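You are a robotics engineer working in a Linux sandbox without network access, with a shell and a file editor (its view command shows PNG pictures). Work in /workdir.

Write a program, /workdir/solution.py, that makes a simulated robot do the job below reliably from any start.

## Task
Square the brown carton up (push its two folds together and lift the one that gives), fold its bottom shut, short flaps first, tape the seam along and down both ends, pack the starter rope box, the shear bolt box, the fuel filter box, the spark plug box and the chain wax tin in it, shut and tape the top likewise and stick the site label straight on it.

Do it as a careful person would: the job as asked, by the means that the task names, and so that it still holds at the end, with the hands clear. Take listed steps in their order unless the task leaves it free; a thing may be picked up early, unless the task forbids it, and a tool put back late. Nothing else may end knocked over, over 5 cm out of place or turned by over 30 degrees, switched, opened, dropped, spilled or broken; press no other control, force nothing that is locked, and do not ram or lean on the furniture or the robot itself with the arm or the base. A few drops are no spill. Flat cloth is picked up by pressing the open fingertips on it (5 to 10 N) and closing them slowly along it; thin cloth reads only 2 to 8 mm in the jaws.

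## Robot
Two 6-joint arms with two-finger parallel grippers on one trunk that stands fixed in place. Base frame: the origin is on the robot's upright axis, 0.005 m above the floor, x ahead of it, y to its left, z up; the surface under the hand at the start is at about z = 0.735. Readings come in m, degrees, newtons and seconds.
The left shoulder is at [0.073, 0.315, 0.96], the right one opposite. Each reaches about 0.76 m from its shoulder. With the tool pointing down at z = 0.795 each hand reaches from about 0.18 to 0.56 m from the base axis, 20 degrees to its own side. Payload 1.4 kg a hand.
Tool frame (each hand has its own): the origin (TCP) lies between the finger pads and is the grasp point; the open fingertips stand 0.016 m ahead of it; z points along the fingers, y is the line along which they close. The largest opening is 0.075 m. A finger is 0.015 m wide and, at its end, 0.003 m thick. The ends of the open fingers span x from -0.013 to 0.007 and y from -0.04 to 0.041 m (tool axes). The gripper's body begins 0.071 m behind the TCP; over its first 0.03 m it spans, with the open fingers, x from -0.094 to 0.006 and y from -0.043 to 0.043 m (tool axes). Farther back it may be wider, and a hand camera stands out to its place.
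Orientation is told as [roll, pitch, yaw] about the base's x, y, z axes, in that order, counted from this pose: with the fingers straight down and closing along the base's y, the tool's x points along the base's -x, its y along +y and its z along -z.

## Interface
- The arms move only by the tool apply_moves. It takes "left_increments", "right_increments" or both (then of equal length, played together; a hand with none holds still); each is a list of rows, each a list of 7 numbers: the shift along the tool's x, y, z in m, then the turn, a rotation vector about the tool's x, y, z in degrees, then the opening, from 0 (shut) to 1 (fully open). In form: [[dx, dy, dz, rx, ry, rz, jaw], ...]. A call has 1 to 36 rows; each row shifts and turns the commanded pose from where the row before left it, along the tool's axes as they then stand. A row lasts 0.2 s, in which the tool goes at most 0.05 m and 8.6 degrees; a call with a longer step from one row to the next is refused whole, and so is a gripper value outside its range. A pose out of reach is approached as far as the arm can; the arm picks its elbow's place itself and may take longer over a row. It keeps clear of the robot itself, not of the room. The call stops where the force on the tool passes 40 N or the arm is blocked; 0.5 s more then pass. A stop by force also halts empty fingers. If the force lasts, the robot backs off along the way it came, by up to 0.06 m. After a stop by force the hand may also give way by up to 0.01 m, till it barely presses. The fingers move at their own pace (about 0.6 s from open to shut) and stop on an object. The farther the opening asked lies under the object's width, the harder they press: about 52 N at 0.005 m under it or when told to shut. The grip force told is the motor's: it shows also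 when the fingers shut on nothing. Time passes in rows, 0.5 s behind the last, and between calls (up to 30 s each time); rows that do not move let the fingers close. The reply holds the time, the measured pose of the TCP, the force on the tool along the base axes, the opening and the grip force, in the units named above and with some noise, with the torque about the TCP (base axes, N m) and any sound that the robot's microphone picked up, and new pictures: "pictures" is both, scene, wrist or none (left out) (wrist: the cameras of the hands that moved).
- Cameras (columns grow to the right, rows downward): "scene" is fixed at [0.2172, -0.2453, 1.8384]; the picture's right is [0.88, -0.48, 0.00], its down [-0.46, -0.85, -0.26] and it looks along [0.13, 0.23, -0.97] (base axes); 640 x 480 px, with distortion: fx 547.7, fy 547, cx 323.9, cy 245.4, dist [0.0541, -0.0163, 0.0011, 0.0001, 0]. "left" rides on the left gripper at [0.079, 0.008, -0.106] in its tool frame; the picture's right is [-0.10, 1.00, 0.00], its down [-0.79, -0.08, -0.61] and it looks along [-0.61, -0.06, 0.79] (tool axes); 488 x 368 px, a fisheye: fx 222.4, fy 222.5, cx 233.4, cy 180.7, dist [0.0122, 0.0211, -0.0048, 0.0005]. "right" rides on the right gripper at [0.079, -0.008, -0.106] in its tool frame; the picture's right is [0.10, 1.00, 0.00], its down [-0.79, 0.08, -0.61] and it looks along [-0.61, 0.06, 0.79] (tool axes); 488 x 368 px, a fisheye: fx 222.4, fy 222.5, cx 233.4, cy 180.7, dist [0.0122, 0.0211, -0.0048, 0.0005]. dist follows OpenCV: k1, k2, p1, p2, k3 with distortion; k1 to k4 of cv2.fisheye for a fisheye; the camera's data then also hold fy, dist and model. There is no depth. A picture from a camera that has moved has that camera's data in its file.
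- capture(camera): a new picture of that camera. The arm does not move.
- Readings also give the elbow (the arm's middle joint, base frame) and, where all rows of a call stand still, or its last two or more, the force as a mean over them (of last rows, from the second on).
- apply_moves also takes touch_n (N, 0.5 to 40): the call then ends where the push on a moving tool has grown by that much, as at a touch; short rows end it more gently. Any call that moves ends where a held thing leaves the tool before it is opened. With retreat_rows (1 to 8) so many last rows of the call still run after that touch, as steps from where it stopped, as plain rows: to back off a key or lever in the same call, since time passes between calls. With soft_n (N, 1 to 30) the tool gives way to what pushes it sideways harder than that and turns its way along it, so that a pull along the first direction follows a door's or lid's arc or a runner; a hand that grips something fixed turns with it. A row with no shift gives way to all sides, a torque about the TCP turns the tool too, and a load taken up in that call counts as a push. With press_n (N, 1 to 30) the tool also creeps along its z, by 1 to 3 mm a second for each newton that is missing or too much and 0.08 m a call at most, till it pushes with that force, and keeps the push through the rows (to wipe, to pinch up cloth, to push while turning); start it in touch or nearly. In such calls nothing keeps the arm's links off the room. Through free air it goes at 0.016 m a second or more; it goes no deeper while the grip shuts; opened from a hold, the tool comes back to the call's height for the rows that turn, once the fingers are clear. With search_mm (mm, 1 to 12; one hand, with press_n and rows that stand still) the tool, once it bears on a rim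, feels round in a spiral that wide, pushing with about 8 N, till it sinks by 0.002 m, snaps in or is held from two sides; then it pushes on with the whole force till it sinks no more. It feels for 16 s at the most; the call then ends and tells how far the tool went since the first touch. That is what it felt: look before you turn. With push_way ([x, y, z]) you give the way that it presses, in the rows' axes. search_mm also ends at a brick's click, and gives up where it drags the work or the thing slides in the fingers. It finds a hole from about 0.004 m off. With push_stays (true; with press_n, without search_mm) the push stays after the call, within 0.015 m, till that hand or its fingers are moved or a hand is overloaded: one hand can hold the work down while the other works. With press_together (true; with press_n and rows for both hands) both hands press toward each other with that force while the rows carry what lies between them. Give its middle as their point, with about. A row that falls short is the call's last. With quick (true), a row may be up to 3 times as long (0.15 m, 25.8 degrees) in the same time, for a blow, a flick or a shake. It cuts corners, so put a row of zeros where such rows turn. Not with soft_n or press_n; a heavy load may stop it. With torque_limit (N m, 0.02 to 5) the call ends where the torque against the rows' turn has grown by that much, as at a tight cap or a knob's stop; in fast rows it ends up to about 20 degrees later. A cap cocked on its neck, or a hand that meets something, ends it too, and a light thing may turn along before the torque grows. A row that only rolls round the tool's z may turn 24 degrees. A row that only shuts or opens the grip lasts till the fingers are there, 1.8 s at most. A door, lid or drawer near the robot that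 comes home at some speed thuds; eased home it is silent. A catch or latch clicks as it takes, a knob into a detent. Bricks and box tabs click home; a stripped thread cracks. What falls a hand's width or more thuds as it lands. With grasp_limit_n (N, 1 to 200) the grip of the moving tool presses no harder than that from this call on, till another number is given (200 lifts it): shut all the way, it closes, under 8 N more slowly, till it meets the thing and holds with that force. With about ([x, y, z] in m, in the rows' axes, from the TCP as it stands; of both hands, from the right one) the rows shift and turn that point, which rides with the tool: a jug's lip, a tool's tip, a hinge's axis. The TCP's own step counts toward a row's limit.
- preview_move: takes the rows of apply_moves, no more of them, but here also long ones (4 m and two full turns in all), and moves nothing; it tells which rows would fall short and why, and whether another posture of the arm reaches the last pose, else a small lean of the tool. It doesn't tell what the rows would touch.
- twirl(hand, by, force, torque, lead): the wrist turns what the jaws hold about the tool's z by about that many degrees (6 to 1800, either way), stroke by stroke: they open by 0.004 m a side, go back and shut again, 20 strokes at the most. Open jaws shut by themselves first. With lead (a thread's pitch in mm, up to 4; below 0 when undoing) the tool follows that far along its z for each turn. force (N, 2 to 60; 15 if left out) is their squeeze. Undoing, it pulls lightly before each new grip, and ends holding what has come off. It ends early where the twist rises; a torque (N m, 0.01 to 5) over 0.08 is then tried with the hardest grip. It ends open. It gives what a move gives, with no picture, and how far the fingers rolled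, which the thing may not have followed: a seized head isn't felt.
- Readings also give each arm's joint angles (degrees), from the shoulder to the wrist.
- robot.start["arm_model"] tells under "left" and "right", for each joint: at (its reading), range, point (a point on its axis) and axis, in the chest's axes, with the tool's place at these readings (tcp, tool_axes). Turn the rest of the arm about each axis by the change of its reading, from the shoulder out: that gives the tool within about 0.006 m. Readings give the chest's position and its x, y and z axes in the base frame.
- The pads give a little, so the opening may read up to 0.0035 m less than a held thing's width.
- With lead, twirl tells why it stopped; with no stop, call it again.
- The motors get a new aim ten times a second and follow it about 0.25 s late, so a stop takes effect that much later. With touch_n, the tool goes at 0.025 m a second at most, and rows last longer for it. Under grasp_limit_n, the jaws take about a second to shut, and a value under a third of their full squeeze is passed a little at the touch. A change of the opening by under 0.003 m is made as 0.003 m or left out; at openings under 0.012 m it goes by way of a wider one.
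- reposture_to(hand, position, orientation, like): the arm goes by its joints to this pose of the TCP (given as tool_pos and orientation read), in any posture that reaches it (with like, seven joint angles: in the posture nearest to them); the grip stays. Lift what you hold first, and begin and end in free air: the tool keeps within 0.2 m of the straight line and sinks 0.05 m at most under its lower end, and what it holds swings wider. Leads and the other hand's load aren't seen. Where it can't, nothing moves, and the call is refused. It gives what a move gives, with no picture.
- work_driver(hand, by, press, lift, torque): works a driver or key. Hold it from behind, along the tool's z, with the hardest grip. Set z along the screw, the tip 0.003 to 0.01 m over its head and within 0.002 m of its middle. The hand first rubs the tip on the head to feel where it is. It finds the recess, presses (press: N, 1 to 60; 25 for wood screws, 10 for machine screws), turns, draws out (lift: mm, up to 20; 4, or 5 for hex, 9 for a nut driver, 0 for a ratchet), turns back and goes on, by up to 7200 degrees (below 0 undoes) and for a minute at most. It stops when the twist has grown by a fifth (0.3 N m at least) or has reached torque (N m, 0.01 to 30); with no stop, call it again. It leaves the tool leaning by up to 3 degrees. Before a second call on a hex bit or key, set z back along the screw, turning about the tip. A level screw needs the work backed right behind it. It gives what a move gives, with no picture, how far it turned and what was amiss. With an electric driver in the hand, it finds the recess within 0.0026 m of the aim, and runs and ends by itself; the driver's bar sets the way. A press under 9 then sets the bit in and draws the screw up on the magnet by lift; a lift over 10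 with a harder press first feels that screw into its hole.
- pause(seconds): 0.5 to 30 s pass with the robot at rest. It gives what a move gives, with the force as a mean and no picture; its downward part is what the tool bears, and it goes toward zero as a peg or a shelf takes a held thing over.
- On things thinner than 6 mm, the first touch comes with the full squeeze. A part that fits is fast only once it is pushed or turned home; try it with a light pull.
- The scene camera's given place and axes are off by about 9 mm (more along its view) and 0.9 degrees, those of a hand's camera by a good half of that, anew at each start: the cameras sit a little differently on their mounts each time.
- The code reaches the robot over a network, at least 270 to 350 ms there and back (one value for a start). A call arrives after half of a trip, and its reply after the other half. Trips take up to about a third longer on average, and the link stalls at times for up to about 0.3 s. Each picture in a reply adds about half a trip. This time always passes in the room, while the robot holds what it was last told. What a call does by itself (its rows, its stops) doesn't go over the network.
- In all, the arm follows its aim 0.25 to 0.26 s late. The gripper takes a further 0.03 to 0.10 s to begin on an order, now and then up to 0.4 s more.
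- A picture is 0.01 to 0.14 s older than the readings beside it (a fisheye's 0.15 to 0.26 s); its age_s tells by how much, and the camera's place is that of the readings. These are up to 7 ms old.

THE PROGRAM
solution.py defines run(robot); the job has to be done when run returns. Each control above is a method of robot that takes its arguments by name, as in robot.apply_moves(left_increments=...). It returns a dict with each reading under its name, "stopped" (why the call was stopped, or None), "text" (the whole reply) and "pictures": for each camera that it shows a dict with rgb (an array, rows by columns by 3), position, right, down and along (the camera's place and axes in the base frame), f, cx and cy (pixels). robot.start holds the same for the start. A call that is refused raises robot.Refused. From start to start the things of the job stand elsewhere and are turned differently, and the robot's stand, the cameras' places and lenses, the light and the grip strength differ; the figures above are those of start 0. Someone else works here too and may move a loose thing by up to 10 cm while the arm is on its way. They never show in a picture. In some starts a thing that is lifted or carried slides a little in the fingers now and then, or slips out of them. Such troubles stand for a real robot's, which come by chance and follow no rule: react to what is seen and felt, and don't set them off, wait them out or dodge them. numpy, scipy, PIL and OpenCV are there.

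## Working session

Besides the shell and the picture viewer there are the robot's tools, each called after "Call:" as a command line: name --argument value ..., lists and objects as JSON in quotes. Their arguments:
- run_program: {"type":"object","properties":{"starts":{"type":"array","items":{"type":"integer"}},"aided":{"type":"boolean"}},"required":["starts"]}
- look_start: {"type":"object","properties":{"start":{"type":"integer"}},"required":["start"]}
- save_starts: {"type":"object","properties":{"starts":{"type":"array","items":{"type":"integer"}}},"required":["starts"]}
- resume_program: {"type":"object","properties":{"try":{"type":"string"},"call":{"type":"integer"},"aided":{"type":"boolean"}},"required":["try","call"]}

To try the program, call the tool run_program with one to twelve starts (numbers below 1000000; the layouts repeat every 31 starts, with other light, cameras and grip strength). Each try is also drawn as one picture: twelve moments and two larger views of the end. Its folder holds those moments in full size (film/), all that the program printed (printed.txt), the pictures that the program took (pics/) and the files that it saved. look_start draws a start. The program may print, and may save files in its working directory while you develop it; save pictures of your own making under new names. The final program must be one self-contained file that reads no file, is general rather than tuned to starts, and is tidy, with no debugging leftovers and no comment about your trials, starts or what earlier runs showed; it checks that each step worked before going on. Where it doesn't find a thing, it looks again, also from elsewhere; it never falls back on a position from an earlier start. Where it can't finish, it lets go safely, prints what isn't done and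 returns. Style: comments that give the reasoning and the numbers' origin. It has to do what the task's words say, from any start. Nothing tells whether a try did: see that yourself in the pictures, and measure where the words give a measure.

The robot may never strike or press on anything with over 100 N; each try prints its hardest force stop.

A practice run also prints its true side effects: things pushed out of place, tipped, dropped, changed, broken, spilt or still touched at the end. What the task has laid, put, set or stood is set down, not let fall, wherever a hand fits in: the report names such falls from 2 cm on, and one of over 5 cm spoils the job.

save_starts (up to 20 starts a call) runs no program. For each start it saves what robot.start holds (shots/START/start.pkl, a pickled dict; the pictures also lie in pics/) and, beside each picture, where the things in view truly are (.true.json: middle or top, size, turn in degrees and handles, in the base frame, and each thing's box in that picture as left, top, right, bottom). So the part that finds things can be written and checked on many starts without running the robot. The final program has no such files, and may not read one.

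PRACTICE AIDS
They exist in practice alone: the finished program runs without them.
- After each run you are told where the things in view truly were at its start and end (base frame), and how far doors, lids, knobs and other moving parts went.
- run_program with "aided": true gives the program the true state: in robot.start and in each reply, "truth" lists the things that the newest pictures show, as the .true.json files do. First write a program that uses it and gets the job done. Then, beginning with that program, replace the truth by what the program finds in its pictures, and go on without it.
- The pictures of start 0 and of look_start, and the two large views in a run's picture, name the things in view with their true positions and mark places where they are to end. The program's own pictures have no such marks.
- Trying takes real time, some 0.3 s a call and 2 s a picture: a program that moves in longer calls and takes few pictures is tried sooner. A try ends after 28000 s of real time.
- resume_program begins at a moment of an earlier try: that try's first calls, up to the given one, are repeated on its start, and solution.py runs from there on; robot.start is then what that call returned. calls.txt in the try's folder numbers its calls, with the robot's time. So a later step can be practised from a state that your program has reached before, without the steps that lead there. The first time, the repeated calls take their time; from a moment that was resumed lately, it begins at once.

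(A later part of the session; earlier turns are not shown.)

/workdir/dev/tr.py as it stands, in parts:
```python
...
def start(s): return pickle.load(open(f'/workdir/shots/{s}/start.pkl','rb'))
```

Call:
run_program --starts '[246,247,248,249,250,251,252,253,254,255,256,257]'

```text
start 246: the program ran to its end; ended at 1294 s after 384 calls; force stops 0; side effects: none; picture: runs/186_start246/film.png
truly, at the start (base frame, m): brown carton middle [0.372, -0.087, 0.739], turned -88.0 degrees; starter rope box middle [0.488, 0.338, 0.749], turned -155.0 degrees; brown carton inside top [0.327, -0.088, 0.816], turned -88.0 degrees; shear bolt box middle [0.358, 0.243, 0.752], turned -155.0 degrees; fuel filter box middle [0.391, 0.119, 0.756], turned -26.0 degrees; spark plug box middle [0.298, 0.126, 0.75], turned -99.0 degrees; chain wax tin middle [0.219, -0.616, 0.755], turned -48.0 degrees; site label middle [0.538, 0.153, 0.812], turned -97.0 degrees; brown carton back wall middle [0.376, -0.236, 0.748], turned to 178.0 degrees (shut 90.0, open 0.0); brown carton back bottom flap middle [0.288, -0.239, 0.748], turned to 0.0 degrees (shut 90.0, open 0.0); brown carton back top flap middle [0.465, -0.234, 0.748], turned to 0.0 degrees (shut 90.0, open 0.0); brown carton front bottom flap middle [0.283, -0.089, 0.739], turned to 0.0 degrees (shut 90.0, open 0.0); brown carton left wall middle [0.371, -0.052, 0.745], turned to 2.0 degrees (shut 90.0, open 0.0); brown carton left bottom flap middle [0.286, -0.054, 0.745], turned to 0.0 degrees (shut 90.0, open 0.0); brown carton front top flap middle [0.461, -0.084, 0.739], turned to 0.0 degrees (shut 90.0, open 0.0); brown carton left top flap middle [0.456, -0.049, 0.745], turned to 0.0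 degrees (shut 90.0, open 0.0)
truly, at the end (base frame, m): brown carton middle [0.42, 0.031, 0.79], turned 15.0 degrees; site label middle [0.468, -0.004, 0.842], turned -75.0 degrees; red tape gun middle [0.4, -0.499, 0.766], turned -3.0 degrees
truly, parts that move: brown carton back wall turns from 90 (shut) to 0 (open) degrees: 178 at the start, 45 to 178 on the way, 87.7 at the end; brown carton back bottom flap turns from 90 (shut) to 0 (open) degrees: 0 at the start, -8 to 90.5 on the way, 90 at the end; brown carton back top flap turns from 90 (shut) to 0 (open) degrees: 0 at the start, -1 to 90.4 on the way, 90.3 at the end; brown carton front bottom flap turns from 90 (shut) to 0 (open) degrees: 0 at the start, -1.5 to 90.5 on the way, 90 at the end; brown carton left wall turns from 90 (shut) to 0 (open) degrees: 2 at the start, 2 to 135 on the way, 92.3 at the end; brown carton left bottom flap turns from 90 (shut) to 0 (open) degrees: 0 at the start, 0 to 163.4 on the way, 89.7 at the end; brown carton front top flap turns from 90 (shut) to 0 (open) degrees: 0 at the start, 0 to 90.5 on the way, 90.4 at the end; brown carton left top flap turns from 90 (shut) to 0 (open) degrees: 0 at the start, 0 to 159 on the way, 94.5 at the end
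Once more, since a move ended early (stopped in row 5 (left hand): the held thing left the tool; the commanded pose is now the measured one).
Once more, since a move ended early (stopped in row 5 (left hand): the held thing left the tool; the commanded pose is now the measured one).
Once more, since a move ended early (stopped in row 5 (left hand): the held thing left the tool; the commanded pose is now the measured one).
Once more, since a move ended early (stopped in row 19 (right hand): the held thing left the tool; the commanded pose is now the measured one).

start 247: the program ran to its end; ended at 1171 s after 337 calls; force stops 0; side effects: none; picture: runs/186_start247/film.png
truly, at the start (base frame, m): starter rope box middle [0.28, 0.57, 0.759], turned 121.0 degrees; brown carton inside top [0.447, 0.193, 0.825], turned -71.0 degrees; shear bolt box middle [0.253, 0.462, 0.762], turned -169.0 degrees; fuel filter box middle [0.361, 0.361, 0.766], turned 102.0 degrees; spark plug box middle [0.279, 0.34, 0.76], turned -83.0 degrees; chain wax tin middle [0.538, -0.328, 0.764], turned -2.0 degrees; site label middle [0.476, 0.44, 0.822], turned -60.0 degrees; brown carton back bottom flap middle [0.455, 0.037, 0.757], turned to 0.0 degrees (shut 90.0, open 0.0); brown carton front bottom flap middle [0.405, 0.179, 0.748], turned to 0.0 degrees (shut 90.0, open 0.0); brown carton right bottom flap middle [0.47, 0.006, 0.751], turned to -0.0 degrees (shut 90.0, open 0.0); brown carton left bottom flap middle [0.397, 0.213, 0.755], turned to 0.0 degrees (shut 90.0, open 0.0); label feeder middle [0.498, 0.453, 0.784], turned -60.0 degrees; brown carton left wall middle [0.477, 0.241, 0.755], turned to 2.0 degrees (shut 90.0, open 0.0);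 brown carton back wall middle [0.539, 0.067, 0.757], turned to 178.0 degrees (shut 90.0, open 0.0); brown carton right wall middle [0.55, 0.033, 0.751], turned to 2.0 degrees (shut 90.0, open 0.0); brown carton left top flap middle [0.558, 0.269, 0.755], turned to 0.0 degrees (shut 90.0, open 0.0)
truly, at the end (base frame, m): brown carton middle [0.474, -0.09, 0.799], turned -153.0 degrees; site label middle [0.464, 0.023, 0.851], turned -64.0 degrees; label feeder middle [0.498, 0.453, 0.784], turned -60.0 degrees
truly, parts that move: brown carton back bottom flap turns from 90 (shut) to 0 (open) degrees: 0 at the start, -6.5 to 90.5 on the way, 90 at the end; brown carton front bottom flap turns from 90 (shut) to 0 (open) degrees: 0 at the start, -1.5 to 90.6 on the way, 90 at the end; brown carton right bottom flap turns from 90 (shut) to 0 (open) degrees: -0 at the start, -0 to 163 on the way, 89.7 at the end; brown carton left bottom flap turns from 90 (shut) to 0 (open) degrees: 0 at the start, 0 to 161.2 on the way, 92.7 at the end; brown carton left wall turns from 90 (shut) to 0 (open) degrees: 2 at the start, 2 to 135 on the way, 92.4 at the end; brown carton back wall turns from 90 (shut) to 0 (open) degrees: 178 at the start, 45 to 178 on the way, 87.6 at the end; brown carton right wall turns from 90 (shut) to 0 (open) degrees: 2 at the start, 2 to 135 on the way, 92.4 at the end; brown carton left top flap turns from 90 (shut) to 0 (open) degrees: 0 at the start, 0 to 161 on the way, 95.9 at the end

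start 248: the program ran to its end; ended at 1230 s after 375 calls; force stops 0; side effects: none; picture: runs/186_start248/film.png
truly, at the start (base frame, m): brown carton middle [0.472, 0.09, 0.733], turned -97.0 degrees; starter rope box middle [0.285, 0.084, 0.743], turned 69.0 degrees; brown carton inside top [0.428, 0.096, 0.81], turned -97.0 degrees; shear bolt box middle [0.244, 0.434, 0.746], turned -151.0 degrees; fuel filter box middle [0.38, 0.435, 0.75], turned -156.0 degrees; spark plug box middle [0.293, 0.236, 0.744], turned -94.0 degrees; chain wax tin middle [0.37, -0.466, 0.749], turned -73.0 degrees; site label middle [0.487, 0.297, 0.806], turned -84.0 degrees; brown carton back bottom flap middle [0.366, -0.048, 0.742], turned to 0.0 degrees (shut 90.0, open 0.0); brown carton right bottom flap middle [0.366, -0.083, 0.735], turned to -0.0 degrees (shut 90.0, open 0.0); brown carton left bottom flap middle [0.392, 0.135, 0.739], turned to 0.0 degrees (shut 90.0, open 0.0); label feeder middle [0.513, 0.3, 0.769], turned -84.0 degrees; brown carton back wall middle [0.455, -0.058, 0.742], turned to 178.0 degrees (shut 90.0, open 0.0); brown carton front bottom flap middle [0.384, 0.101, 0.733], turned to 0.0 degrees (shut 90.0, open 0.0); brown carton right wall middle [0.45, -0.093, 0.735], turned to 2.0 degrees (shut 90.0, open 0.0); brown carton left wall middle [0.476, 0.125, 0.739], turned to 2.0 degrees (shut 90.0, open 0.0)
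truly, at the end (base frame, m): brown carton middle [0.42, 0.027, 0.784], turned 14.0 degrees; site label middle [0.466, -0.009, 0.836], turned -75.0 degrees; red tape gun middle [0.449, -0.295, 0.76], turned 11.0 degrees; label feeder middle [0.513, 0.3, 0.769], turned -84.0 degrees
truly, parts that move: brown carton back bottom flap turns from 90 (shut) to 0 (open) degrees: 0 at the start, -7.7 to 90.6 on the way, 90 at the end; brown carton right bottom flap turns from 90 (shut) to 0 (open) degrees: -0 at the start, -0 to 161 on the way, 92.2 at the end; brown carton left bottom flap turns from 90 (shut) to 0 (open) degrees: 0 at the start, 0 to 160.3 on the way, 89.7 at the end; brown carton back wall turns from 90 (shut) to 0 (open) degrees: 178 at the start, 45 to 178 on the way, 89 at the end; brown carton front bottom flap turns from 90 (shut) to 0 (open) degrees: 0 at the start, -1.5 to 90.8 on the way, 90 at the end; brown carton right wall turns from 90 (shut) to 0 (open) degrees: 2 at the start, 2 to 135 on the way, 91 at the end; brown carton left wall turns from 90 (shut) to 0 (open) degrees: 2 at the start, 2 to 135 on the way, 91 at the end; brown carton right top flap turns from 90 (shut) to 0 (open) degrees: -0 at the start, -7.5 to 161.1 on the way, 95.9 at the end
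Once more, since a move ended early (stopped in row 6 (right hand): the held thing left the tool; the commanded pose is now the measured one).
Once more, since a move ended early (stopped in row 5 (left hand): the held thing left the tool; the commanded pose is now the measured one).

start 249: the program ran to its end; ended at 1283 s after 386 calls; force stops 1, the hardest at 40 N; side effects: none; picture: runs/186_start249/film.png
truly, at the start (base frame, m): starter rope box middle [0.394, 0.244, 0.751], turned -130.0 degrees; brown carton inside top [0.464, 0.071, 0.817], turned -92.0 degrees; shear bolt box middle [0.343, 0.379, 0.754], turned 73.0 degrees; fuel filter box middle [0.689, 0.197, 0.758], turned -79.0 degrees; spark plug box middle [0.552, 0.461, 0.752], turned 71.0 degrees; chain wax tin middle [0.535, -0.483, 0.756], turned -80.0 degrees; site label middle [0.581, 0.305, 0.814], turned -88.0 degrees; brown carton back bottom flap middle [0.416, -0.077, 0.75], turned to 0.0 degrees (shut 90.0, open 0.0); brown carton right bottom flap middle [0.418, -0.113, 0.743], turned to -0.0 degrees (shut 90.0, open 0.0); brown carton front bottom flap middle [0.42, 0.072, 0.741], turned to 0.0 degrees (shut 90.0, open 0.0); brown carton left bottom flap middle [0.424, 0.107, 0.747], turned to 0.0 degrees (shut 90.0, open 0.0); brown carton back wall middle [0.504, -0.08, 0.75], turned to 178.0 degrees (shut 90.0, open 0.0); brown carton right wall middle [0.503, -0.115, 0.743], turned to 2.0 degrees (shut 90.0, open 0.0); brown carton left wall middle [0.509, 0.105, 0.747], turned to 2.0 degrees (shut 90.0, open 0.0); brown carton back top flap middle [0.593, -0.082, 0.75], turned to 0.0 degrees (shut 90.0, open 0.0); brown carton right top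 flap middle [0.588, -0.117, 0.743], turned to -0.0 degrees (shut 90.0, open 0.0)
truly, at the end (base frame, m): brown carton middle [0.52, -0.154, 0.791], turned -170.0 degrees; site label middle [0.501, -0.05, 0.843], turned -80.0 degrees
truly, parts that move: brown carton back bottom flap turns from 90 (shut) to 0 (open) degrees: 0 at the start, -6.2 to 90.6 on the way, 90 at the end; brown carton right bottom flap turns from 90 (shut) to 0 (open) degrees: -0 at the start, -0 to 161.5 on the way, 89.7 at the end; brown carton front bottom flap turns from 90 (shut) to 0 (open) degrees: 0 at the start, -1.5 to 90.6 on the way, 90 at the end; brown carton left bottom flap turns from 90 (shut) to 0 (open) degrees: 0 at the start, 0 to 161 on the way, 89.7 at the end; brown carton back wall turns from 90 (shut) to 0 (open) degrees: 178 at the start, 45 to 178 on the way, 88.7 at the end; brown carton right wall turns from 90 (shut) to 0 (open) degrees: 2 at the start, 2 to 135 on the way, 91.3 at the end; brown carton left wall turns from 90 (shut) to 0 (open) degrees: 2 at the start, 2 to 135 on the way, 91.3 at the end; brown carton back top flap turns from 90 (shut) to 0 (open) degrees: 0 at the start, -1 to 90.6 on the way, 90.5 at the end
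Once more, since the grasp missed the spark plug box.
Once more, since the spark plug box is not where the hands expect it.

start 250: the program ran to its end; ended at 1245 s after 364 calls; force stops 0; side effects: none; picture: runs/186_start250/film.png
truly, at the start (base frame, m): starter rope box middle [0.385, 0.595, 0.747], turned 160.0 degrees; brown carton inside top [0.448, 0.205, 0.813], turned -80.0 degrees; shear bolt box middle [0.306, 0.441, 0.75], turned -8.0 degrees; fuel filter box middle [0.44, 0.369, 0.754], turned -143.0 degrees; spark plug box middle [0.3, 0.588, 0.748], turned -82.0 degrees; chain wax tin middle [0.453, -0.314, 0.752], turned 81.0 degrees; site label middle [0.558, 0.443, 0.81], turned -80.0 degrees; brown carton back bottom flap middle [0.431, 0.05, 0.746], turned to 0.0 degrees (shut 90.0, open 0.0); brown carton right bottom flap middle [0.441, 0.016, 0.739], turned to -0.0 degrees (shut 90.0, open 0.0); brown carton front bottom flap middle [0.405, 0.197, 0.736], turned to 0.0 degrees (shut 90.0, open 0.0); brown carton back wall middle [0.519, 0.065, 0.746], turned to 178.0 degrees (shut 90.0, open 0.0); brown carton left bottom flap middle [0.403, 0.232, 0.743], turned to 0.0 degrees (shut 90.0, open 0.0); brown carton right wall middle [0.525, 0.03, 0.739], turned to 2.0 degrees (shut 90.0, open 0.0); brown carton left wall middle [0.486, 0.247, 0.743], turned to 2.0 degrees (shut 90.0, open 0.0); brown carton back top flap middle [0.606, 0.081, 0.746], turned to 0.0 degrees (shut 90.0, open 0.0); brown carton right top flap middle [0.609, 0.046, 0.739], turned to -0.0 degrees (shut 90.0, open 0.0)
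truly, at the end (base frame, m): brown carton middle [0.488, -0.064, 0.787], turned -160.0 degrees; site label middle [0.459, 0.038, 0.839], turned -71.0 degrees; label feeder middle [0.583, 0.448, 0.772], turned -80.0 degrees
truly, parts that move: brown carton back bottom flap turns from 90 (shut) to 0 (open) degrees: 0 at the start, -6.7 to 90.5 on the way, 90 at the end; brown carton right bottom flap turns from 90 (shut) to 0 (open) degrees: -0 at the start, -0 to 161 on the way, 89.7 at the end; brown carton front bottom flap turns from 90 (shut) to 0 (open) degrees: 0 at the start, -1.5 to 90.5 on the way, 90 at the end; brown carton back wall turns from 90 (shut) to 0 (open) degrees: 178 at the start, 45 to 178 on the way, 87.9 at the end; brown carton left bottom flap turns from 90 (shut) to 0 (open) degrees: 0 at the start, 0 to 159.7 on the way, 90.5 at the end; brown carton right wall turns from 90 (shut) to 0 (open) degrees: 2 at the start, 2 to 135 on the way, 92.1 at the end; brown carton left wall turns from 90 (shut) to 0 (open) degrees: 2 at the start, 2 to 135 on the way, 92.1 at the end; brown carton back top flap turns from 90 (shut) to 0 (open) degrees: 0 at the start, -1.3 to 90.5 on the way, 90.5 at the end

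start 251: the program ran to its end; ended at 1340 s after 385 calls; force stops 0; side effects: none; picture: runs/186_start251/film.png
truly, at the start (base frame, m): brown carton middle [0.468, 0.015, 0.75], turned -60.0 degrees; starter rope box middle [0.442, 0.365, 0.76], turned 151.0 degrees; brown carton inside top [0.429, -0.007, 0.827], turned -60.0 degrees; shear bolt box middle [0.614, 0.386, 0.763], turned -64.0 degrees; fuel filter box middle [0.474, 0.198, 0.767], turned -136.0 degrees; spark plug box middle [0.363, 0.264, 0.761], turned 13.0 degrees; chain wax tin middle [0.547, -0.46, 0.766], turned 35.0 degrees; site label middle [0.588, 0.241, 0.823], turned -74.0 degrees; brown carton front bottom flap middle [0.391, -0.029, 0.75], turned to 0.0 degrees (shut 90.0, open 0.0); brown carton left bottom flap middle [0.377, 0.003, 0.756], turned to 0.0 degrees (shut 90.0, open 0.0); brown carton back bottom flap middle [0.466, -0.159, 0.759], turned to 0.0 degrees (shut 90.0, open 0.0); brown carton left wall middle [0.45, 0.046, 0.756], turned to 2.0 degrees (shut 90.0, open 0.0); brown carton back wall middle [0.543, -0.114, 0.759], turned to 178.0 degrees (shut 90.0, open 0.0); brown carton left top flap middle [0.524, 0.088, 0.756], turned to 0.0 degrees (shut 90.0, open 0.0); brown carton front top flap middle [0.545, 0.06, 0.75], turned to 0.0 degrees (shut 90.0, open 0.0); brown carton back top flap middle [0.62, -0.07, 0.759], turned to 0.0 degrees (shut 90.0, open 0.0)
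truly, at the end (base frame, m): brown carton middle [0.457, -0.146, 0.801], turned -167.0 degrees; site label middle [0.473, -0.033, 0.853], turned -76.0 degrees
truly, parts that move: brown carton front bottom flap turns from 90 (shut) to 0 (open) degrees: 0 at the start, -1.5 to 90.6 on the way, 90 at the end; brown carton left bottom flap turns from 90 (shut) to 0 (open) degrees: 0 at the start, 0 to 159.6 on the way, 91.8 at the end; brown carton back bottom flap turns from 90 (shut) to 0 (open) degrees: 0 at the start, -7.9 to 90.5 on the way, 90 at the end; brown carton left wall turns from 90 (shut) to 0 (open) degrees: 2 at the start, 2 to 135 on the way, 92 at the end; brown carton back wall turns from 90 (shut) to 0 (open) degrees: 178 at the start, 45 to 178 on the way, 88 at the end; brown carton left top flap turns from 90 (shut) to 0 (open) degrees: 0 at the start, 0 to 160.9 on the way, 95.9 at the end; brown carton front top flap turns from 90 (shut) to 0 (open) degrees: 0 at the start, -1.5 to 90.5 on the way, 90.3 at the end; brown carton back top flap turns from 90 (shut) to 0 (open) degrees: 0 at the start, -1.1 to 90.5 on the way, 90.5 at the end
Once more, since the right arm finds no free way.
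Once more, since the fuel filter box is not where the hands expect it.

start 252: the program ran to its end; ended at 1194 s after 345 calls; force stops 0; side effects: none; picture: runs/186_start252/film.png
truly, at the start (base frame, m): brown carton middle [0.389, -0.015, 0.749], turned -109.0 degrees; starter rope box middle [0.534, 0.338, 0.76], turned 88.0 degrees; brown carton inside top [0.347, -0.001, 0.826], turned -109.0 degrees; shear bolt box middle [0.333, 0.441, 0.763], turned 163.0 degrees; fuel filter box middle [0.401, 0.172, 0.767], turned 179.0 degrees; spark plug box middle [0.4, 0.298, 0.761], turned 26.0 degrees; chain wax tin middle [0.384, -0.511, 0.765], turned -23.0 degrees; site label middle [0.534, 0.198, 0.823], turned -83.0 degrees; brown carton back bottom flap middle [0.257, -0.129, 0.759], turned to 0.0 degrees (shut 90.0, open 0.0); brown carton back wall middle [0.341, -0.157, 0.759], turned to 178.0 degrees (shut 90.0, open 0.0); brown carton right bottom flap middle [0.249, -0.164, 0.752], turned to -0.0 degrees (shut 90.0, open 0.0); brown carton front bottom flap middle [0.305, 0.013, 0.749], turned to 0.0 degrees (shut 90.0, open 0.0); brown carton back top flap middle [0.425, -0.186, 0.759], turned to 0.0 degrees (shut 90.0, open 0.0); brown carton left bottom flap middle [0.319, 0.045, 0.756], turned to 0.0 degrees (shut 90.0, open 0.0); brown carton left wall middle [0.4, 0.018, 0.756], turned to 2.0 degrees (shut 90.0, open 0.0); brown carton front top flap middle [0.473, -0.044, 0.749], turned to 0.0 degrees (shut 90.0, open 0.0)
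truly, at the end (base frame, m): brown carton middle [0.411, 0.033, 0.8], turned 20.0 degrees; site label middle [0.462, 0.002, 0.852], turned -70.0 degrees; red tape gun middle [0.451, -0.319, 0.777], turned -2.0 degrees
truly, parts that move: brown carton back bottom flap turns from 90 (shut) to 0 (open) degrees: 0 at the start, -7.6 to 90.8 on the way, 90 at the end; brown carton back wall turns from 90 (shut) to 0 (open) degrees: 178 at the start, 45 to 178 on the way, 89.3 at the end; brown carton right bottom flap turns from 90 (shut) to 0 (open) degrees: -0 at the start, -0 to 161.4 on the way, 89.7 at the end; brown carton front bottom flap turns from 90 (shut) to 0 (open) degrees: 0 at the start, -1.5 to 90.8 on the way, 90 at the end; brown carton back top flap turns from 90 (shut) to 0 (open) degrees: 0 at the start, -1.5 to 90.6 on the way, 90.5 at the end; brown carton left bottom flap turns from 90 (shut) to 0 (open) degrees: 0 at the start, 0 to 161.5 on the way, 89.7 at the end; brown carton left wall turns from 90 (shut) to 0 (open) degrees: 2 at the start, 2 to 135 on the way, 90.7 at the end; brown carton front top flap turns from 90 (shut) to 0 (open) degrees: 0 at the start, 0 to 90.7 on the way, 90.7 at the end

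start 253: the program ran to its end; ended at 1288 s after 366 calls; force stops 0; side effects: none; picture: runs/186_start253/film.png
truly, at the start (base frame, m): brown carton middle [0.436, 0.207, 0.734], turned -62.0 degrees; starter rope box middle [0.511, 0.591, 0.744], turned -161.0 degrees; brown carton inside top [0.397, 0.187, 0.811], turned -62.0 degrees; shear bolt box middle [0.299, 0.491, 0.747], turned 176.0 degrees; fuel filter box middle [0.42, 0.428, 0.751], turned -29.0 degrees; spark plug box middle [0.319, 0.376, 0.745], turned -142.0 degrees; chain wax tin middle [0.66, -0.261, 0.75], turned 1.0 degrees; site label middle [0.542, 0.478, 0.808], turned -94.0 degrees; brown carton back bottom flap middle [0.427, 0.033, 0.743], turned to 0.0 degrees (shut 90.0, open 0.0); brown carton front bottom flap middle [0.358, 0.166, 0.734], turned to 0.0 degrees (shut 90.0, open 0.0); brown carton left bottom flap middle [0.345, 0.199, 0.741], turned to 0.0 degrees (shut 90.0, open 0.0); label feeder middle [0.568, 0.476, 0.77], turned -94.0 degrees; brown carton left wall middle [0.42, 0.238, 0.741], turned to 2.0 degrees (shut 90.0, open 0.0); brown carton left top flap middle [0.495, 0.278, 0.741], turned to 0.0 degrees (shut 90.0, open 0.0); brown carton back wall middle [0.506, 0.075, 0.743], turned to 178.0 degrees (shut 90.0, open 0.0); brown carton front top flap middle [0.515, 0.249, 0.734], turned to 0.0 degrees (shut 90.0, open 0.0)
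truly, at the end (base frame, m): brown carton middle [0.414, 0.09, 0.785], turned 21.0 degrees; site label middle [0.444, 0.051, 0.837], turned -69.0 degrees; label feeder middle [0.567, 0.476, 0.77], turned -94.0 degrees
truly, parts that move: brown carton back bottom flap turns from 90 (shut) to 0 (open) degrees: 0 at the start, -9.5 to 90.8 on the way, 90 at the end; brown carton front bottom flap turns from 90 (shut) to 0 (open) degrees: 0 at the start, -1.5 to 90.8 on the way, 90 at the end; brown carton left bottom flap turns from 90 (shut) to 0 (open) degrees: 0 at the start, 0 to 159.2 on the way, 91.5 at the end; brown carton left wall turns from 90 (shut) to 0 (open) degrees: 2 at the start, 2 to 135 on the way, 90.1 at the end; brown carton left top flap turns from 90 (shut) to 0 (open) degrees: 0 at the start, -7.6 to 156.4 on the way, 94.3 at the end; brown carton back wall turns from 90 (shut) to 0 (open) degrees: 178 at the start, 45 to 178 on the way, 89.9 at the end; brown carton front top flap turns from 90 (shut) to 0 (open) degrees: 0 at the start, 0 to 90.6 on the way, 90.6 at the end; brown carton back top flap turns from 90 (shut) to 0 (open) degrees: 0 at the start, -0.2 to 90.7 on the way, 90.5 at the end

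start 254: the program ran to its end; ended at 1283 s after 383 calls; force stops 0; side effects: none; picture: runs/186_start254/film.png
truly, at the start (base frame, m): brown carton middle [0.339, -0.128, 0.735], turned -89.0 degrees; starter rope box middle [0.447, 0.28, 0.746], turned 78.0 degrees; brown carton inside top [0.294, -0.128, 0.812], turned -89.0 degrees; shear bolt box middle [0.419, 0.166, 0.749], turned -9.0 degrees; fuel filter box middle [0.389, 0.079, 0.753], turned -55.0 degrees; spark plug box middle [0.301, 0.1, 0.747], turned -90.0 degrees; chain wax tin middle [0.166, -0.647, 0.751], turned -74.0 degrees; site label middle [0.542, -0.002, 0.809], turned -105.0 degrees; brown carton back wall middle [0.341, -0.277, 0.744], turned to 178.0 degrees (shut 90.0, open 0.0); brown carton back bottom flap middle [0.252, -0.278, 0.744], turned to 0.0 degrees (shut 90.0, open 0.0); brown carton right wall middle [0.341, -0.313, 0.738], turned to 2.0 degrees (shut 90.0, open 0.0); brown carton right bottom flap middle [0.256, -0.314, 0.738], turned to -0.0 degrees (shut 90.0, open 0.0); brown carton back top flap middle [0.429, -0.276, 0.744], turned to 0.0 degrees (shut 90.0, open 0.0); brown carton front bottom flap middle [0.25, -0.129, 0.735], turned to 0.0 degrees (shut 90.0, open 0.0); brown carton right top flap middle [0.426, -0.312, 0.738], turned to -0.0 degrees (shut 90.0, open 0.0); brown carton left wall middle [0.339, -0.092, 0.742], turned to 2.0 degrees (shut 90.0, open 0.0)
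truly, at the end (base frame, m): brown carton middle [0.455, -0.088, 0.786], turned 2.0 degrees; site label middle [0.487, -0.133, 0.839], turned -88.0 degrees; red tape gun middle [0.307, -0.519, 0.763], turned -5.0 degrees; digging cup tooth middle [0.541, 0.805, 0.749], turned -101.0 degrees
truly, parts that move: brown carton back wall turns from 90 (shut) to 0 (open) degrees: 178 at the start, 45 to 178 on the way, 87.7 at the end; brown carton back bottom flap turns from 90 (shut) to 0 (open) degrees: 0 at the start, -2.9 to 90.5 on the way, 90 at the end; brown carton right wall turns from 90 (shut) to 0 (open) degrees: 2 at the start, 2 to 135 on the way, 92.3 at the end; brown carton right bottom flap turns from 90 (shut) to 0 (open) degrees: -0 at the start, -0 to 161.9 on the way, 92.5 at the end; brown carton back top flap turns from 90 (shut) to 0 (open) degrees: 0 at the start, -1.5 to 90.3 on the way, 90.1 at the end; brown carton front bottom flap turns from 90 (shut) to 0 (open) degrees: 0 at the start, -1.5 to 90.5 on the way, 90 at the end; brown carton right top flap turns from 90 (shut) to 0 (open) degrees: -0 at the start, -8.3 to 157.8 on the way, 93.9 at the end; brown carton left wall turns from 90 (shut) to 0 (open) degrees: 2 at the start, 2 to 135 on the way, 92.3 at the end
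Once more, since there is no room to tip the carton.
Once more, since the spark plug box is not where the hands expect it.
Once more, since a part of the seam is bare.

start 255: the program ran to its end; ended at 1178 s after 359 calls; force stops 0; side effects: none; picture: runs/186_start255/film.png
truly, at the start (base frame, m): starter rope box middle [0.599, 0.325, 0.754], turned -32.0 degrees; brown carton inside top [0.433, -0.007, 0.82], turned -99.0 degrees; shear bolt box middle [0.437, 0.295, 0.757], turned -82.0 degrees; fuel filter box middle [0.459, 0.157, 0.761], turned 83.0 degrees; spark plug box middle [0.372, 0.16, 0.755], turned -161.0 degrees; chain wax tin middle [0.293, -0.494, 0.759], turned 180.0 degrees; site label middle [0.616, 0.181, 0.817], turned -99.0 degrees; brown carton back bottom flap middle [0.366, -0.148, 0.753], turned to 0.0 degrees (shut 90.0, open 0.0); brown carton front bottom flap middle [0.39, 0.0, 0.744], turned to 0.0 degrees (shut 90.0, open 0.0); brown carton left bottom flap middle [0.399, 0.034, 0.75], turned to 0.0 degrees (shut 90.0, open 0.0); brown carton back wall middle [0.453, -0.162, 0.753], turned to 178.0 degrees (shut 90.0, open 0.0); brown carton left wall middle [0.483, 0.021, 0.75], turned to 2.0 degrees (shut 90.0, open 0.0); brown carton back top flap middle [0.541, -0.176, 0.753], turned to 0.0 degrees (shut 90.0, open 0.0); brown carton front top flap middle [0.565, -0.028, 0.744], turned to 0.0 degrees (shut 90.0, open 0.0); brown carton left top flap middle [0.567, 0.007, 0.75], turned to 0.0 degrees (shut 90.0, open 0.0); label feeder middle [0.641, 0.177, 0.779], turned -99.0 degrees
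truly, at the end (base frame, m): brown carton middle [0.419, 0.008, 0.794], turned 16.0 degrees; site label middle [0.468, -0.027, 0.847], turned -74.0 degrees; red tape gun middle [0.44, -0.384, 0.771], turned -2.0 degrees
truly, parts that move: brown carton back bottom flap turns from 90 (shut) to 0 (open) degrees: 0 at the start, -6.9 to 90.6 on the way, 90 at the end; brown carton front bottom flap turns from 90 (shut) to 0 (open) degrees: 0 at the start, -1.5 to 90.5 on the way, 90 at the end; brown carton left bottom flap turns from 90 (shut) to 0 (open) degrees: 0 at the start, 0 to 161.8 on the way, 89.7 at the end; brown carton back wall turns from 90 (shut) to 0 (open) degrees: 178 at the start, 45 to 178 on the way, 88.3 at the end; brown carton left wall turns from 90 (shut) to 0 (open) degrees: 2 at the start, 2 to 135 on the way, 91.7 at the end; brown carton back top flap turns from 90 (shut) to 0 (open) degrees: 0 at the start, -1.4 to 90.5 on the way, 90.4 at the end; brown carton front top flap turns from 90 (shut) to 0 (open) degrees: 0 at the start, 0 to 90.4 on the way, 90.3 at the end; brown carton left top flap turns from 90 (shut) to 0 (open) degrees: 0 at the start, 0 to 161.5 on the way, 95.8 at the end
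Once more, since there is no room to pack the fuel filter box.

start 256: the program ran to its end; ended at 1267 s after 359 calls; force stops 0; side effects: none; picture: runs/186_start256/film.png
truly, at the start (base frame, m): brown carton middle [0.477, -0.003, 0.747], turned -114.0 degrees; starter rope box middle [0.444, 0.215, 0.758], turned 88.0 degrees; brown carton inside top [0.436, 0.015, 0.824], turned -114.0 degrees; shear bolt box middle [0.32, 0.206, 0.761], turned 39.0 degrees; fuel filter box middle [0.397, 0.314, 0.765], turned -21.0 degrees; spark plug box middle [0.322, 0.073, 0.759], turned -94.0 degrees; chain wax tin middle [0.414, -0.568, 0.763], turned -140.0 degrees; site label middle [0.584, 0.202, 0.821], turned -77.0 degrees; brown carton back bottom flap middle [0.335, -0.105, 0.756], turned to 0.0 degrees (shut 90.0, open 0.0); brown carton right bottom flap middle [0.325, -0.139, 0.75], turned to -0.0 degrees (shut 90.0, open 0.0); brown carton back wall middle [0.417, -0.141, 0.756], turned to 178.0 degrees (shut 90.0, open 0.0); brown carton left bottom flap middle [0.413, 0.063, 0.754], turned to 0.0 degrees (shut 90.0, open 0.0); brown carton front bottom flap middle [0.395, 0.032, 0.747], turned to 0.0 degrees (shut 90.0, open 0.0); brown carton back top flap middle [0.498, -0.176, 0.756], turned to 0.0 degrees (shut 90.0, open 0.0); brown carton left wall middle [0.491, 0.029, 0.754], turned to 2.0 degrees (shut 90.0, open 0.0); label feeder middle [0.609, 0.208, 0.783], turned -77.0 degrees
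truly, at the end (base frame, m): brown carton middle [0.413, 0.05, 0.798], turned 26.0 degrees; site label middle [0.449, 0.014, 0.85], turned -64.0 degrees; red tape gun middle [0.408, -0.368, 0.775], turned -4.0 degrees
truly, parts that move: brown carton back bottom flap turns from 90 (shut) to 0 (open) degrees: 0 at the start, -9.8 to 90.6 on the way, 90 at the end; brown carton right bottom flap turns from 90 (shut) to 0 (open) degrees: -0 at the start, -0 to 157.7 on the way, 89.7 at the end; brown carton back wall turns from 90 (shut) to 0 (open) degrees: 178 at the start, 45 to 178 on the way, 88.8 at the end; brown carton left bottom flap turns from 90 (shut) to 0 (open) degrees: 0 at the start, 0 to 162.6 on the way, 89.7 at the end; brown carton front bottom flap turns from 90 (shut) to 0 (open) degrees: 0 at the start, -1.5 to 90.6 on the way, 90 at the end; brown carton back top flap turns from 90 (shut) to 0 (open) degrees: 0 at the start, 0 to 90.6 on the way, 90.4 at the end; brown carton left wall turns from 90 (shut) to 0 (open) degrees: 2 at the start, 2 to 135 on the way, 91.2 at the end; brown carton right wall turns from 90 (shut) to 0 (open) degrees: 2 at the start, 2 to 135 on the way, 91.2 at the end

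start 257: the program ran to its end; ended at 1274 s after 386 calls; force stops 0; side effects: none; picture: runs/186_start257/film.png
truly, at the start (base frame, m): brown carton middle [0.425, -0.078, 0.747], turned -67.0 degrees; starter rope box middle [0.667, 0.333, 0.757], turned -86.0 degrees; brown carton inside top [0.384, -0.096, 0.823], turned -67.0 degrees; shear bolt box middle [0.435, 0.279, 0.76], turned -81.0 degrees; fuel filter box middle [0.534, 0.159, 0.764], turned 98.0 degrees; spark plug box middle [0.409, 0.148, 0.758], turned -103.0 degrees; chain wax tin middle [0.571, -0.555, 0.762], turned 37.0 degrees; site label middle [0.642, 0.148, 0.82], turned -95.0 degrees; brown carton left bottom flap middle [0.333, -0.079, 0.753], turned to 0.0 degrees (shut 90.0, open 0.0); brown carton front bottom flap middle [0.344, -0.113, 0.747], turned to 0.0 degrees (shut 90.0, open 0.0); brown carton back bottom flap middle [0.403, -0.251, 0.756], turned to 0.0 degrees (shut 90.0, open 0.0); brown carton left wall middle [0.412, -0.046, 0.753], turned to 2.0 degrees (shut 90.0, open 0.0); brown carton right bottom flap middle [0.42, -0.282, 0.749], turned to -0.0 degrees (shut 90.0, open 0.0); brown carton back wall middle [0.484, -0.216, 0.756], turned to 178.0 degrees (shut 90.0, open 0.0); brown carton left top flap middle [0.49, -0.012, 0.753], turned to 0.0 degrees (shut 90.0, open 0.0); brown carton front top flap middle [0.507, -0.043, 0.747], turned to 0.0 degrees (shut 90.0, open 0.0)
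truly, at the end (base frame, m): brown carton middle [0.43, 0.004, 0.797], turned 14.0 degrees; site label middle [0.477, -0.032, 0.85], turned -76.0 degrees; red tape gun middle [0.484, -0.386, 0.774], turned -13.0 degrees
truly, parts that move: brown carton left bottom flap turns from 90 (shut) to 0 (open) degrees: 0 at the start, 0 to 161.6 on the way, 89.7 at the end; brown carton front bottom flap turns from 90 (shut) to 0 (open) degrees: 0 at the start, -1.5 to 90.5 on the way, 90 at the end; brown carton back bottom flap turns from 90 (shut) to 0 (open) degrees: 0 at the start, -7.2 to 90.5 on the way, 90 at the end; brown carton left wall turns from 90 (shut) to 0 (open) degrees: 2 at the start, 2 to 135 on the way, 92.1 at the end; brown carton right bottom flap turns from 90 (shut) to 0 (open) degrees: -0 at the start, -0.4 to 157.8 on the way, 89.7 at the end; brown carton back wall turns from 90 (shut) to 0 (open) degrees: 178 at the start, 45 to 178 on the way, 87.9 at the end; brown carton left top flap turns from 90 (shut) to 0 (open) degrees: 0 at the start, 0 to 155.5 on the way, 92.3 at the end; brown carton front top flap turns from 90 (shut) to 0 (open) degrees: 0 at the start, -0.7 to 90.5 on the way, 90.4 at the end
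```

```bash
cd /workdir && ls runs/186_start246 runs/186_start246/film; ls runs/186_start246/pics | wc -l; cat dev/pp.py; python3 - <<'E'
import cv2
print(cv2.imread('/workdir/runs/186_start246/film.png').shape)
E
tail -5 runs/186_start246/calls.txt | cut -c1-200; cat src/z_run.py
```

```text
runs/186_start246:
calls.txt
film
film.png
pics
printed.txt
solution.py

runs/186_start246/film:
00_0s.png
01_35s.png
02_85s.png
03_110s.png
04_195s.png
05_293s.png
06_414s.png
07_583s.png
08_815s.png
09_958s.png
10_1123s.png
11_1294s.png
322
# pp.py RUN_START cols name ... -> v/a.png   (pictures of an unaided run, upright)
import sys,cv2,numpy as np
r,s=sys.argv[1].split('_');c=int(sys.argv[2]);I=[]
for n in sys.argv[3:]:
    im=np.ascontiguousarray(cv2.imread('/workdir/runs/%03d_start%s/pics/%03d_%s.png'%(int(r),s,int(n[:-1]),{'l':'left','r':'right'}[n[-1]]))[::-1,::-1])
    cv2.putText(im,n,(4,18),0,.6,(0,255,255),2);I.append(im)
I+=[I[0]*0]*(-len(I)%c)
cv2.imwrite('/workdir/v/a.png',np.vstack([np.hstack(I[k:k+c]) for k in range(0,len(I),c)]))
(1000, 1280, 3)
380 1278.7 s apply_moves
381 1282.7 s apply_moves
382 1283.9 s apply_moves
383 1289.6 s apply_moves
384 1294.2 s apply_moves


# ---------------------------------------------------------------- the job

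def stand_up(bench):
    if not bench.carton.stands:
        if bench.carton.corner < SQUARE_ENOUGH - 7:  # when it is carried it loses a few degrees
            square_up(bench)
        tip_over(bench, CROSSWISE, later=flap_needs(bench, FLAP + HEIGHT, True))


def fold_long_flaps(bench, last):
    """At a spot that suits the taping too, and if it can what comes after that."""
    height = bench.carton.top[2, 3]
    bring(bench, LENGTHWISE, taping_needs(bench, height) + flap_needs(bench, height, False),
          label_needs(bench, height) if last else tipping_needs(bench, bench.carton.at(np.eye(4)).shut()),
          bench.gun.blocks_at_home() * last, 1.3 * MOVE_COST)
    fold_flaps(bench)


def turn_over(bench):
    carton = bench.carton
    if carton.taped and carton.stands:
        bring(bench, LENGTHWISE, tipping_needs(bench, carton.at(np.eye(4))))
        tip_over(bench, LENGTHWISE)
    if not carton.stands:
        tip_over(bench, LENGTHWISE)


def stand_clear(bench):
    for thing in filter(None, [arm.load.thing for arm in bench.arms]):
        put(bench, thing, [(-AMPLE, thing.home), *parking_places(bench, thing)])
    bench.travel({arm: Aim(arm.links(SURVEY[2])[-1], 0.03) for arm in bench.arms})


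STEPS = [("look round", Bench.survey),
         ("square the carton up", square_up),
         ("stand it on end", stand_up),
         ("fold the bottom's short flaps", fold_short_flaps),
         ("fold the bottom's long flaps", fold_long_flaps, False),
         ("tape the bottom", tape_seam),
         ("lay the tape gun down", lay_gun_down, True),
         ("turn the carton over", turn_over),
         *((f"pack the {name}", lambda bench, k: pack(bench, bench.goods[k]), k) for k, name in enumerate(GOODS)),
         ("fold the top's short flaps", fold_short_flaps),
         ("fold the top's long flaps", fold_long_flaps, True),
         ("tape the top", tape_seam),
         ("put the tape gun back", lay_gun_down, False),
         ("lay the label on", lay_label),
         ("press it down", press_label),
         ("take the hands away", stand_clear)]


def run(robot):
    bench = Bench(robot)
    for k, (_, step, *arguments) in enumerate(STEPS):
        try:
            persist(step, bench, *arguments)
        except Exception as trouble:  # whatever it is, the hands must not be left holding things
            print(f"Giving up, since {trouble}. Not done:", "; ".join(name for name, *_ in STEPS[k:]))
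            with contextlib.suppress(Failed):
                stand_clear(bench)
            return
```

View /workdir/runs/186_start246/film.png

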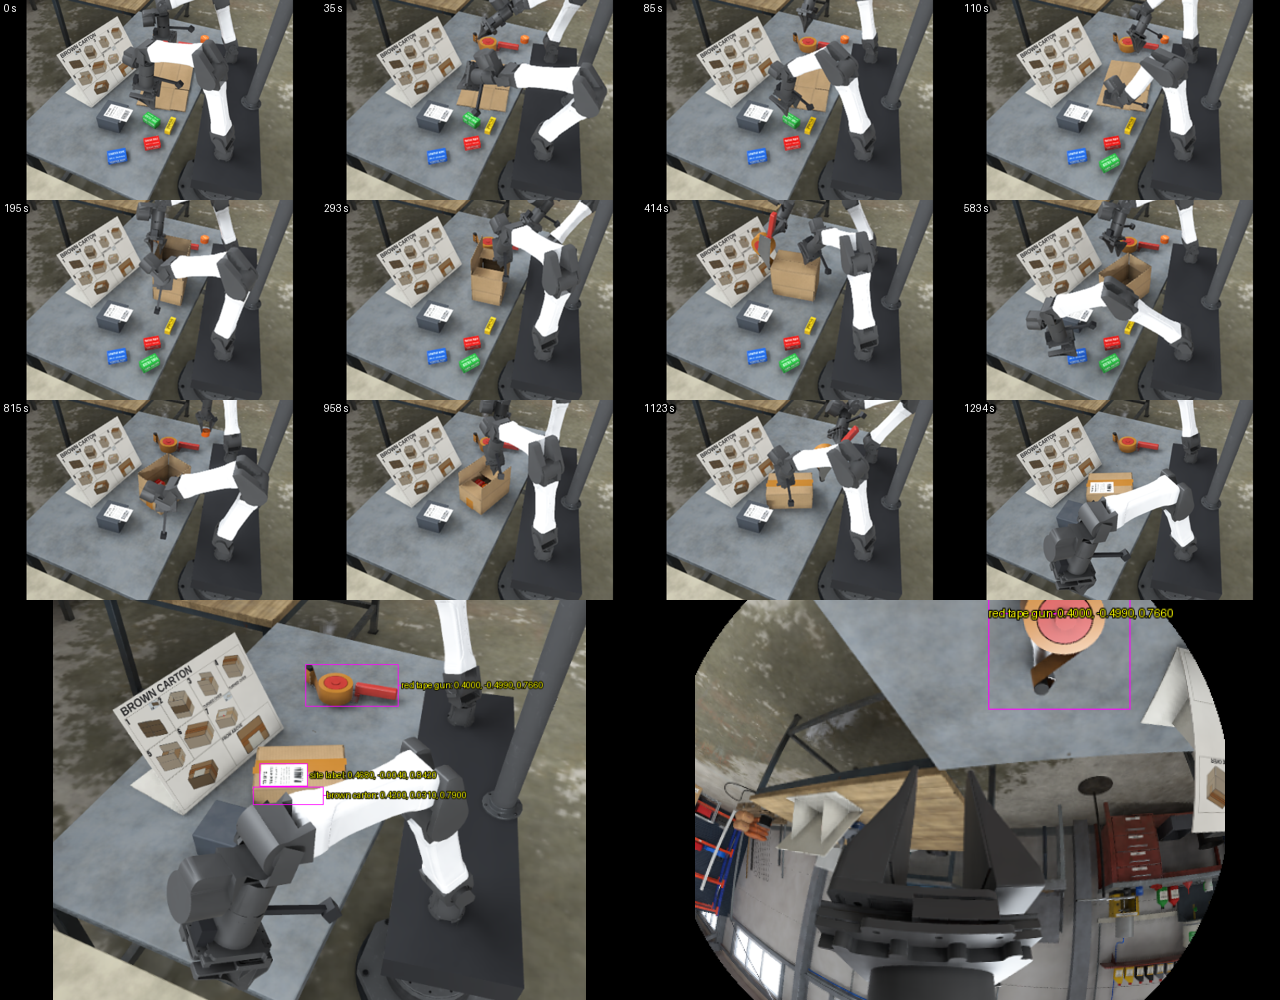

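```bash
cd /workdir && sed -n 1,30p src/n_label.py; ls runs/186_start246/pics | grep png | sed 's/_left.png/l/; s/_right.png/r/' | tr '\n' ' '; cat runs/186_start246/pics/$(ls runs/186_start246/pics | grep json | tail -1) | head -c 600
```

```text
# ---------------------------------------------------------------- the label

# The label is pinched by its faces, at the end that stands out of the feeder. The fingers dip by a
# little more than their wedge, so that they can bring that end down on the carton; the rest of the
# label then hangs at HANG degrees. The hand may be turned in the label's plane and lie on either side.
PINCH, DIP, HANG = -0.043, 30, 43
LABEL_GRIPS = [(abs(yaw) / 6000, turn(Y, DIP) @ hand(0 * Z, yaw - roll, 0, roll))
               for yaw in (15, 0, -15, -30, -45, -60) for roll in (90, -90)]
# The leaflet shows it in the middle of a long flap; out of reach, another place on the top will do.
LABEL_PLACES = [(np.hypot(x, y) / 8, shift(x, 0.03 - y, CARD))
                for x in (0, 0.04, -0.04, 0.02, -0.02) for y in (0, 0.03)]


def peeling_path(label, grip):
    """The fingers rise as they shut, since they bend the label's end up."""
    return [Aim(label.pose @ shift(PINCH + x, 0, z - 0.003) @ grip, gap) for x, z, gap in (
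        (-0.04, 0.03, 0.03), (-0.03, 0, 0.03), (0, 0, 0.03), *[(0.003, 0.007, 0)] * 2,
        (-0.03, 0.005, 0), (-0.04, 0.03, 0), (-0.04, 0.11, 0))]


def laying_path(place, grip):
    """The label's far end lands first and the rest is swung down about it; the fingers draw out."""
    def at(angle, gap=0.0, x=0.0, y=0.0, z=0.0):
        return Aim(place @ shift(LABEL_HALF[0] + x, y, z) @ turn(Y, angle) @ shift(PINCH - LABEL_HALF[0])
                   @ turn(Y, -angle) @ grip, gap)
    return [at(HANG, z=0.05), *(at(angle) for angle in (HANG, 30, 17, 5)),
            *[at(5, 0.012, z=0.004)] * 3, at(5, 0.012, -0.032, 0, 0.006), at(5, 0.012, -0.032, 0.1, 0.03)]

000l 000r 000_scene.png 002l 002r 005l 005r 008l 008r 010l 010r 013l 013r 016l 016r 020l 020r 022l 022r 026l 026r 029l 040l 040r 043l 053l 056l 056r 068l 068r 073l 073r 082l 082r 085l 085r 091l 091r 094l 094r 100l 100r 102l 102r 109l 109r 112l 112r 118l 118r 121l 121r 127l 127r 129l 129r 135l 135r 137r 144l 144r 145r 147r 157r 167l 169l 171l 176r 178l 178r 182l 182r 186l 186r 194l 194r 197l 197r 202l 202r 205l 212l 212r 213l 217l 219l 226l 226r 227l 231l 233l 241l 241r 242l 245l 247l 256l 256r 259l 268l 268r 270l 278l 278r 279l 284l 286r 298l 298r 300r 307l 307r 308r 312r 314l 314r 319l 319r 321l 321r 328l 328r 331l 331r 337l 337r 341l 341r 346l 346r 348l 348r 354l 354r 356l 356r 361l 361r 363r 369l 369r 371r 373r 381r 391l 393l 395l 399r 401l 403l 404l 412l 414r 417l 417r 425l 425r 428l 428r 436l 436r {"position": [0.305, -0.204, 1.0945], "right": [-0.8451, 0.5286, -0.0799], "down": [0.1944, 0.4431, 0.8751], "along": [0.498, 0.724, -0.4772], "f": 222.4, "cx": 233.4, "cy": 180.7, "fy": 222.5, "dist": [0.0122, 0.0211, -0.0048, 0.0005], "model": "fisheye", "age_s": 0.222}
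```

```bash
cd /workdir && cat > dev/chk.py <<'E'
# chk.py RUN start... : seam and tab pictures (bottom, top), contents, label -> v/a.png
import sys,glob,re,cv2,numpy as np
rows=[]
for s in sys.argv[2:]:
    d='/workdir/runs/%s_start%s/pics/'%(sys.argv[1],s);P={}
    for f in sorted(glob.glob(d+'*_[lr]*.png')): n,c=f.split('/')[-1][:-4].split('_');P.setdefault(n,[]).append(c)
    N=list(P);code=''.join('b' if len(P[n])>1 else P[n][0][0] for n in N)
    M=list(re.finditer('rrr(lb*)(l+)',code));pics=[]
    for m in (M[0],M[-1]): pics+=[(N[m.start(1)],'left')]+[(N[i],'left') if i<m.end(2) else None for i in (m.start(2),m.start(2)+1)]
    print(s,len(M),[m[0] for m in M])
    ims=[]
    for p in pics:
        im=cv2.resize(cv2.imread(d+'%s_%s.png'%p)[:260,70:410][::-1,::-1],(255,195),interpolation=cv2.INTER_AREA) if p else np.zeros((195,255,3),np.uint8)
        cv2.putText(im,'%s %s'%(s,p and p[0]),(2,12),0,.45,(0,255,255),1);ims.append(im)
    rows.append(np.hstack(ims))
cv2.imwrite('/workdir/v/a.png',np.vstack(rows))
E
python3 dev/chk.py 186 246 247 248 249 250 251; cp v/a.png v/b.png; python3 dev/chk.py 186 252 253 254 255 256 257
```

```text
246 2 ['rrrlll', 'rrrlll']
247 2 ['rrrlll', 'rrrlll']
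248 2 ['rrrlll', 'rrrlll']
249 2 ['rrrlll', 'rrrlll']
250 2 ['rrrlll', 'rrrlll']
251 2 ['rrrlll', 'rrrlll']
252 2 ['rrrlll', 'rrrlll']
253 2 ['rrrlll', 'rrrlll']
254 2 ['rrrlll', 'rrrlll']
255 2 ['rrrlll', 'rrrlll']
256 2 ['rrrlll', 'rrrlll']
257 2 ['rrrlll', 'rrrlll']
```

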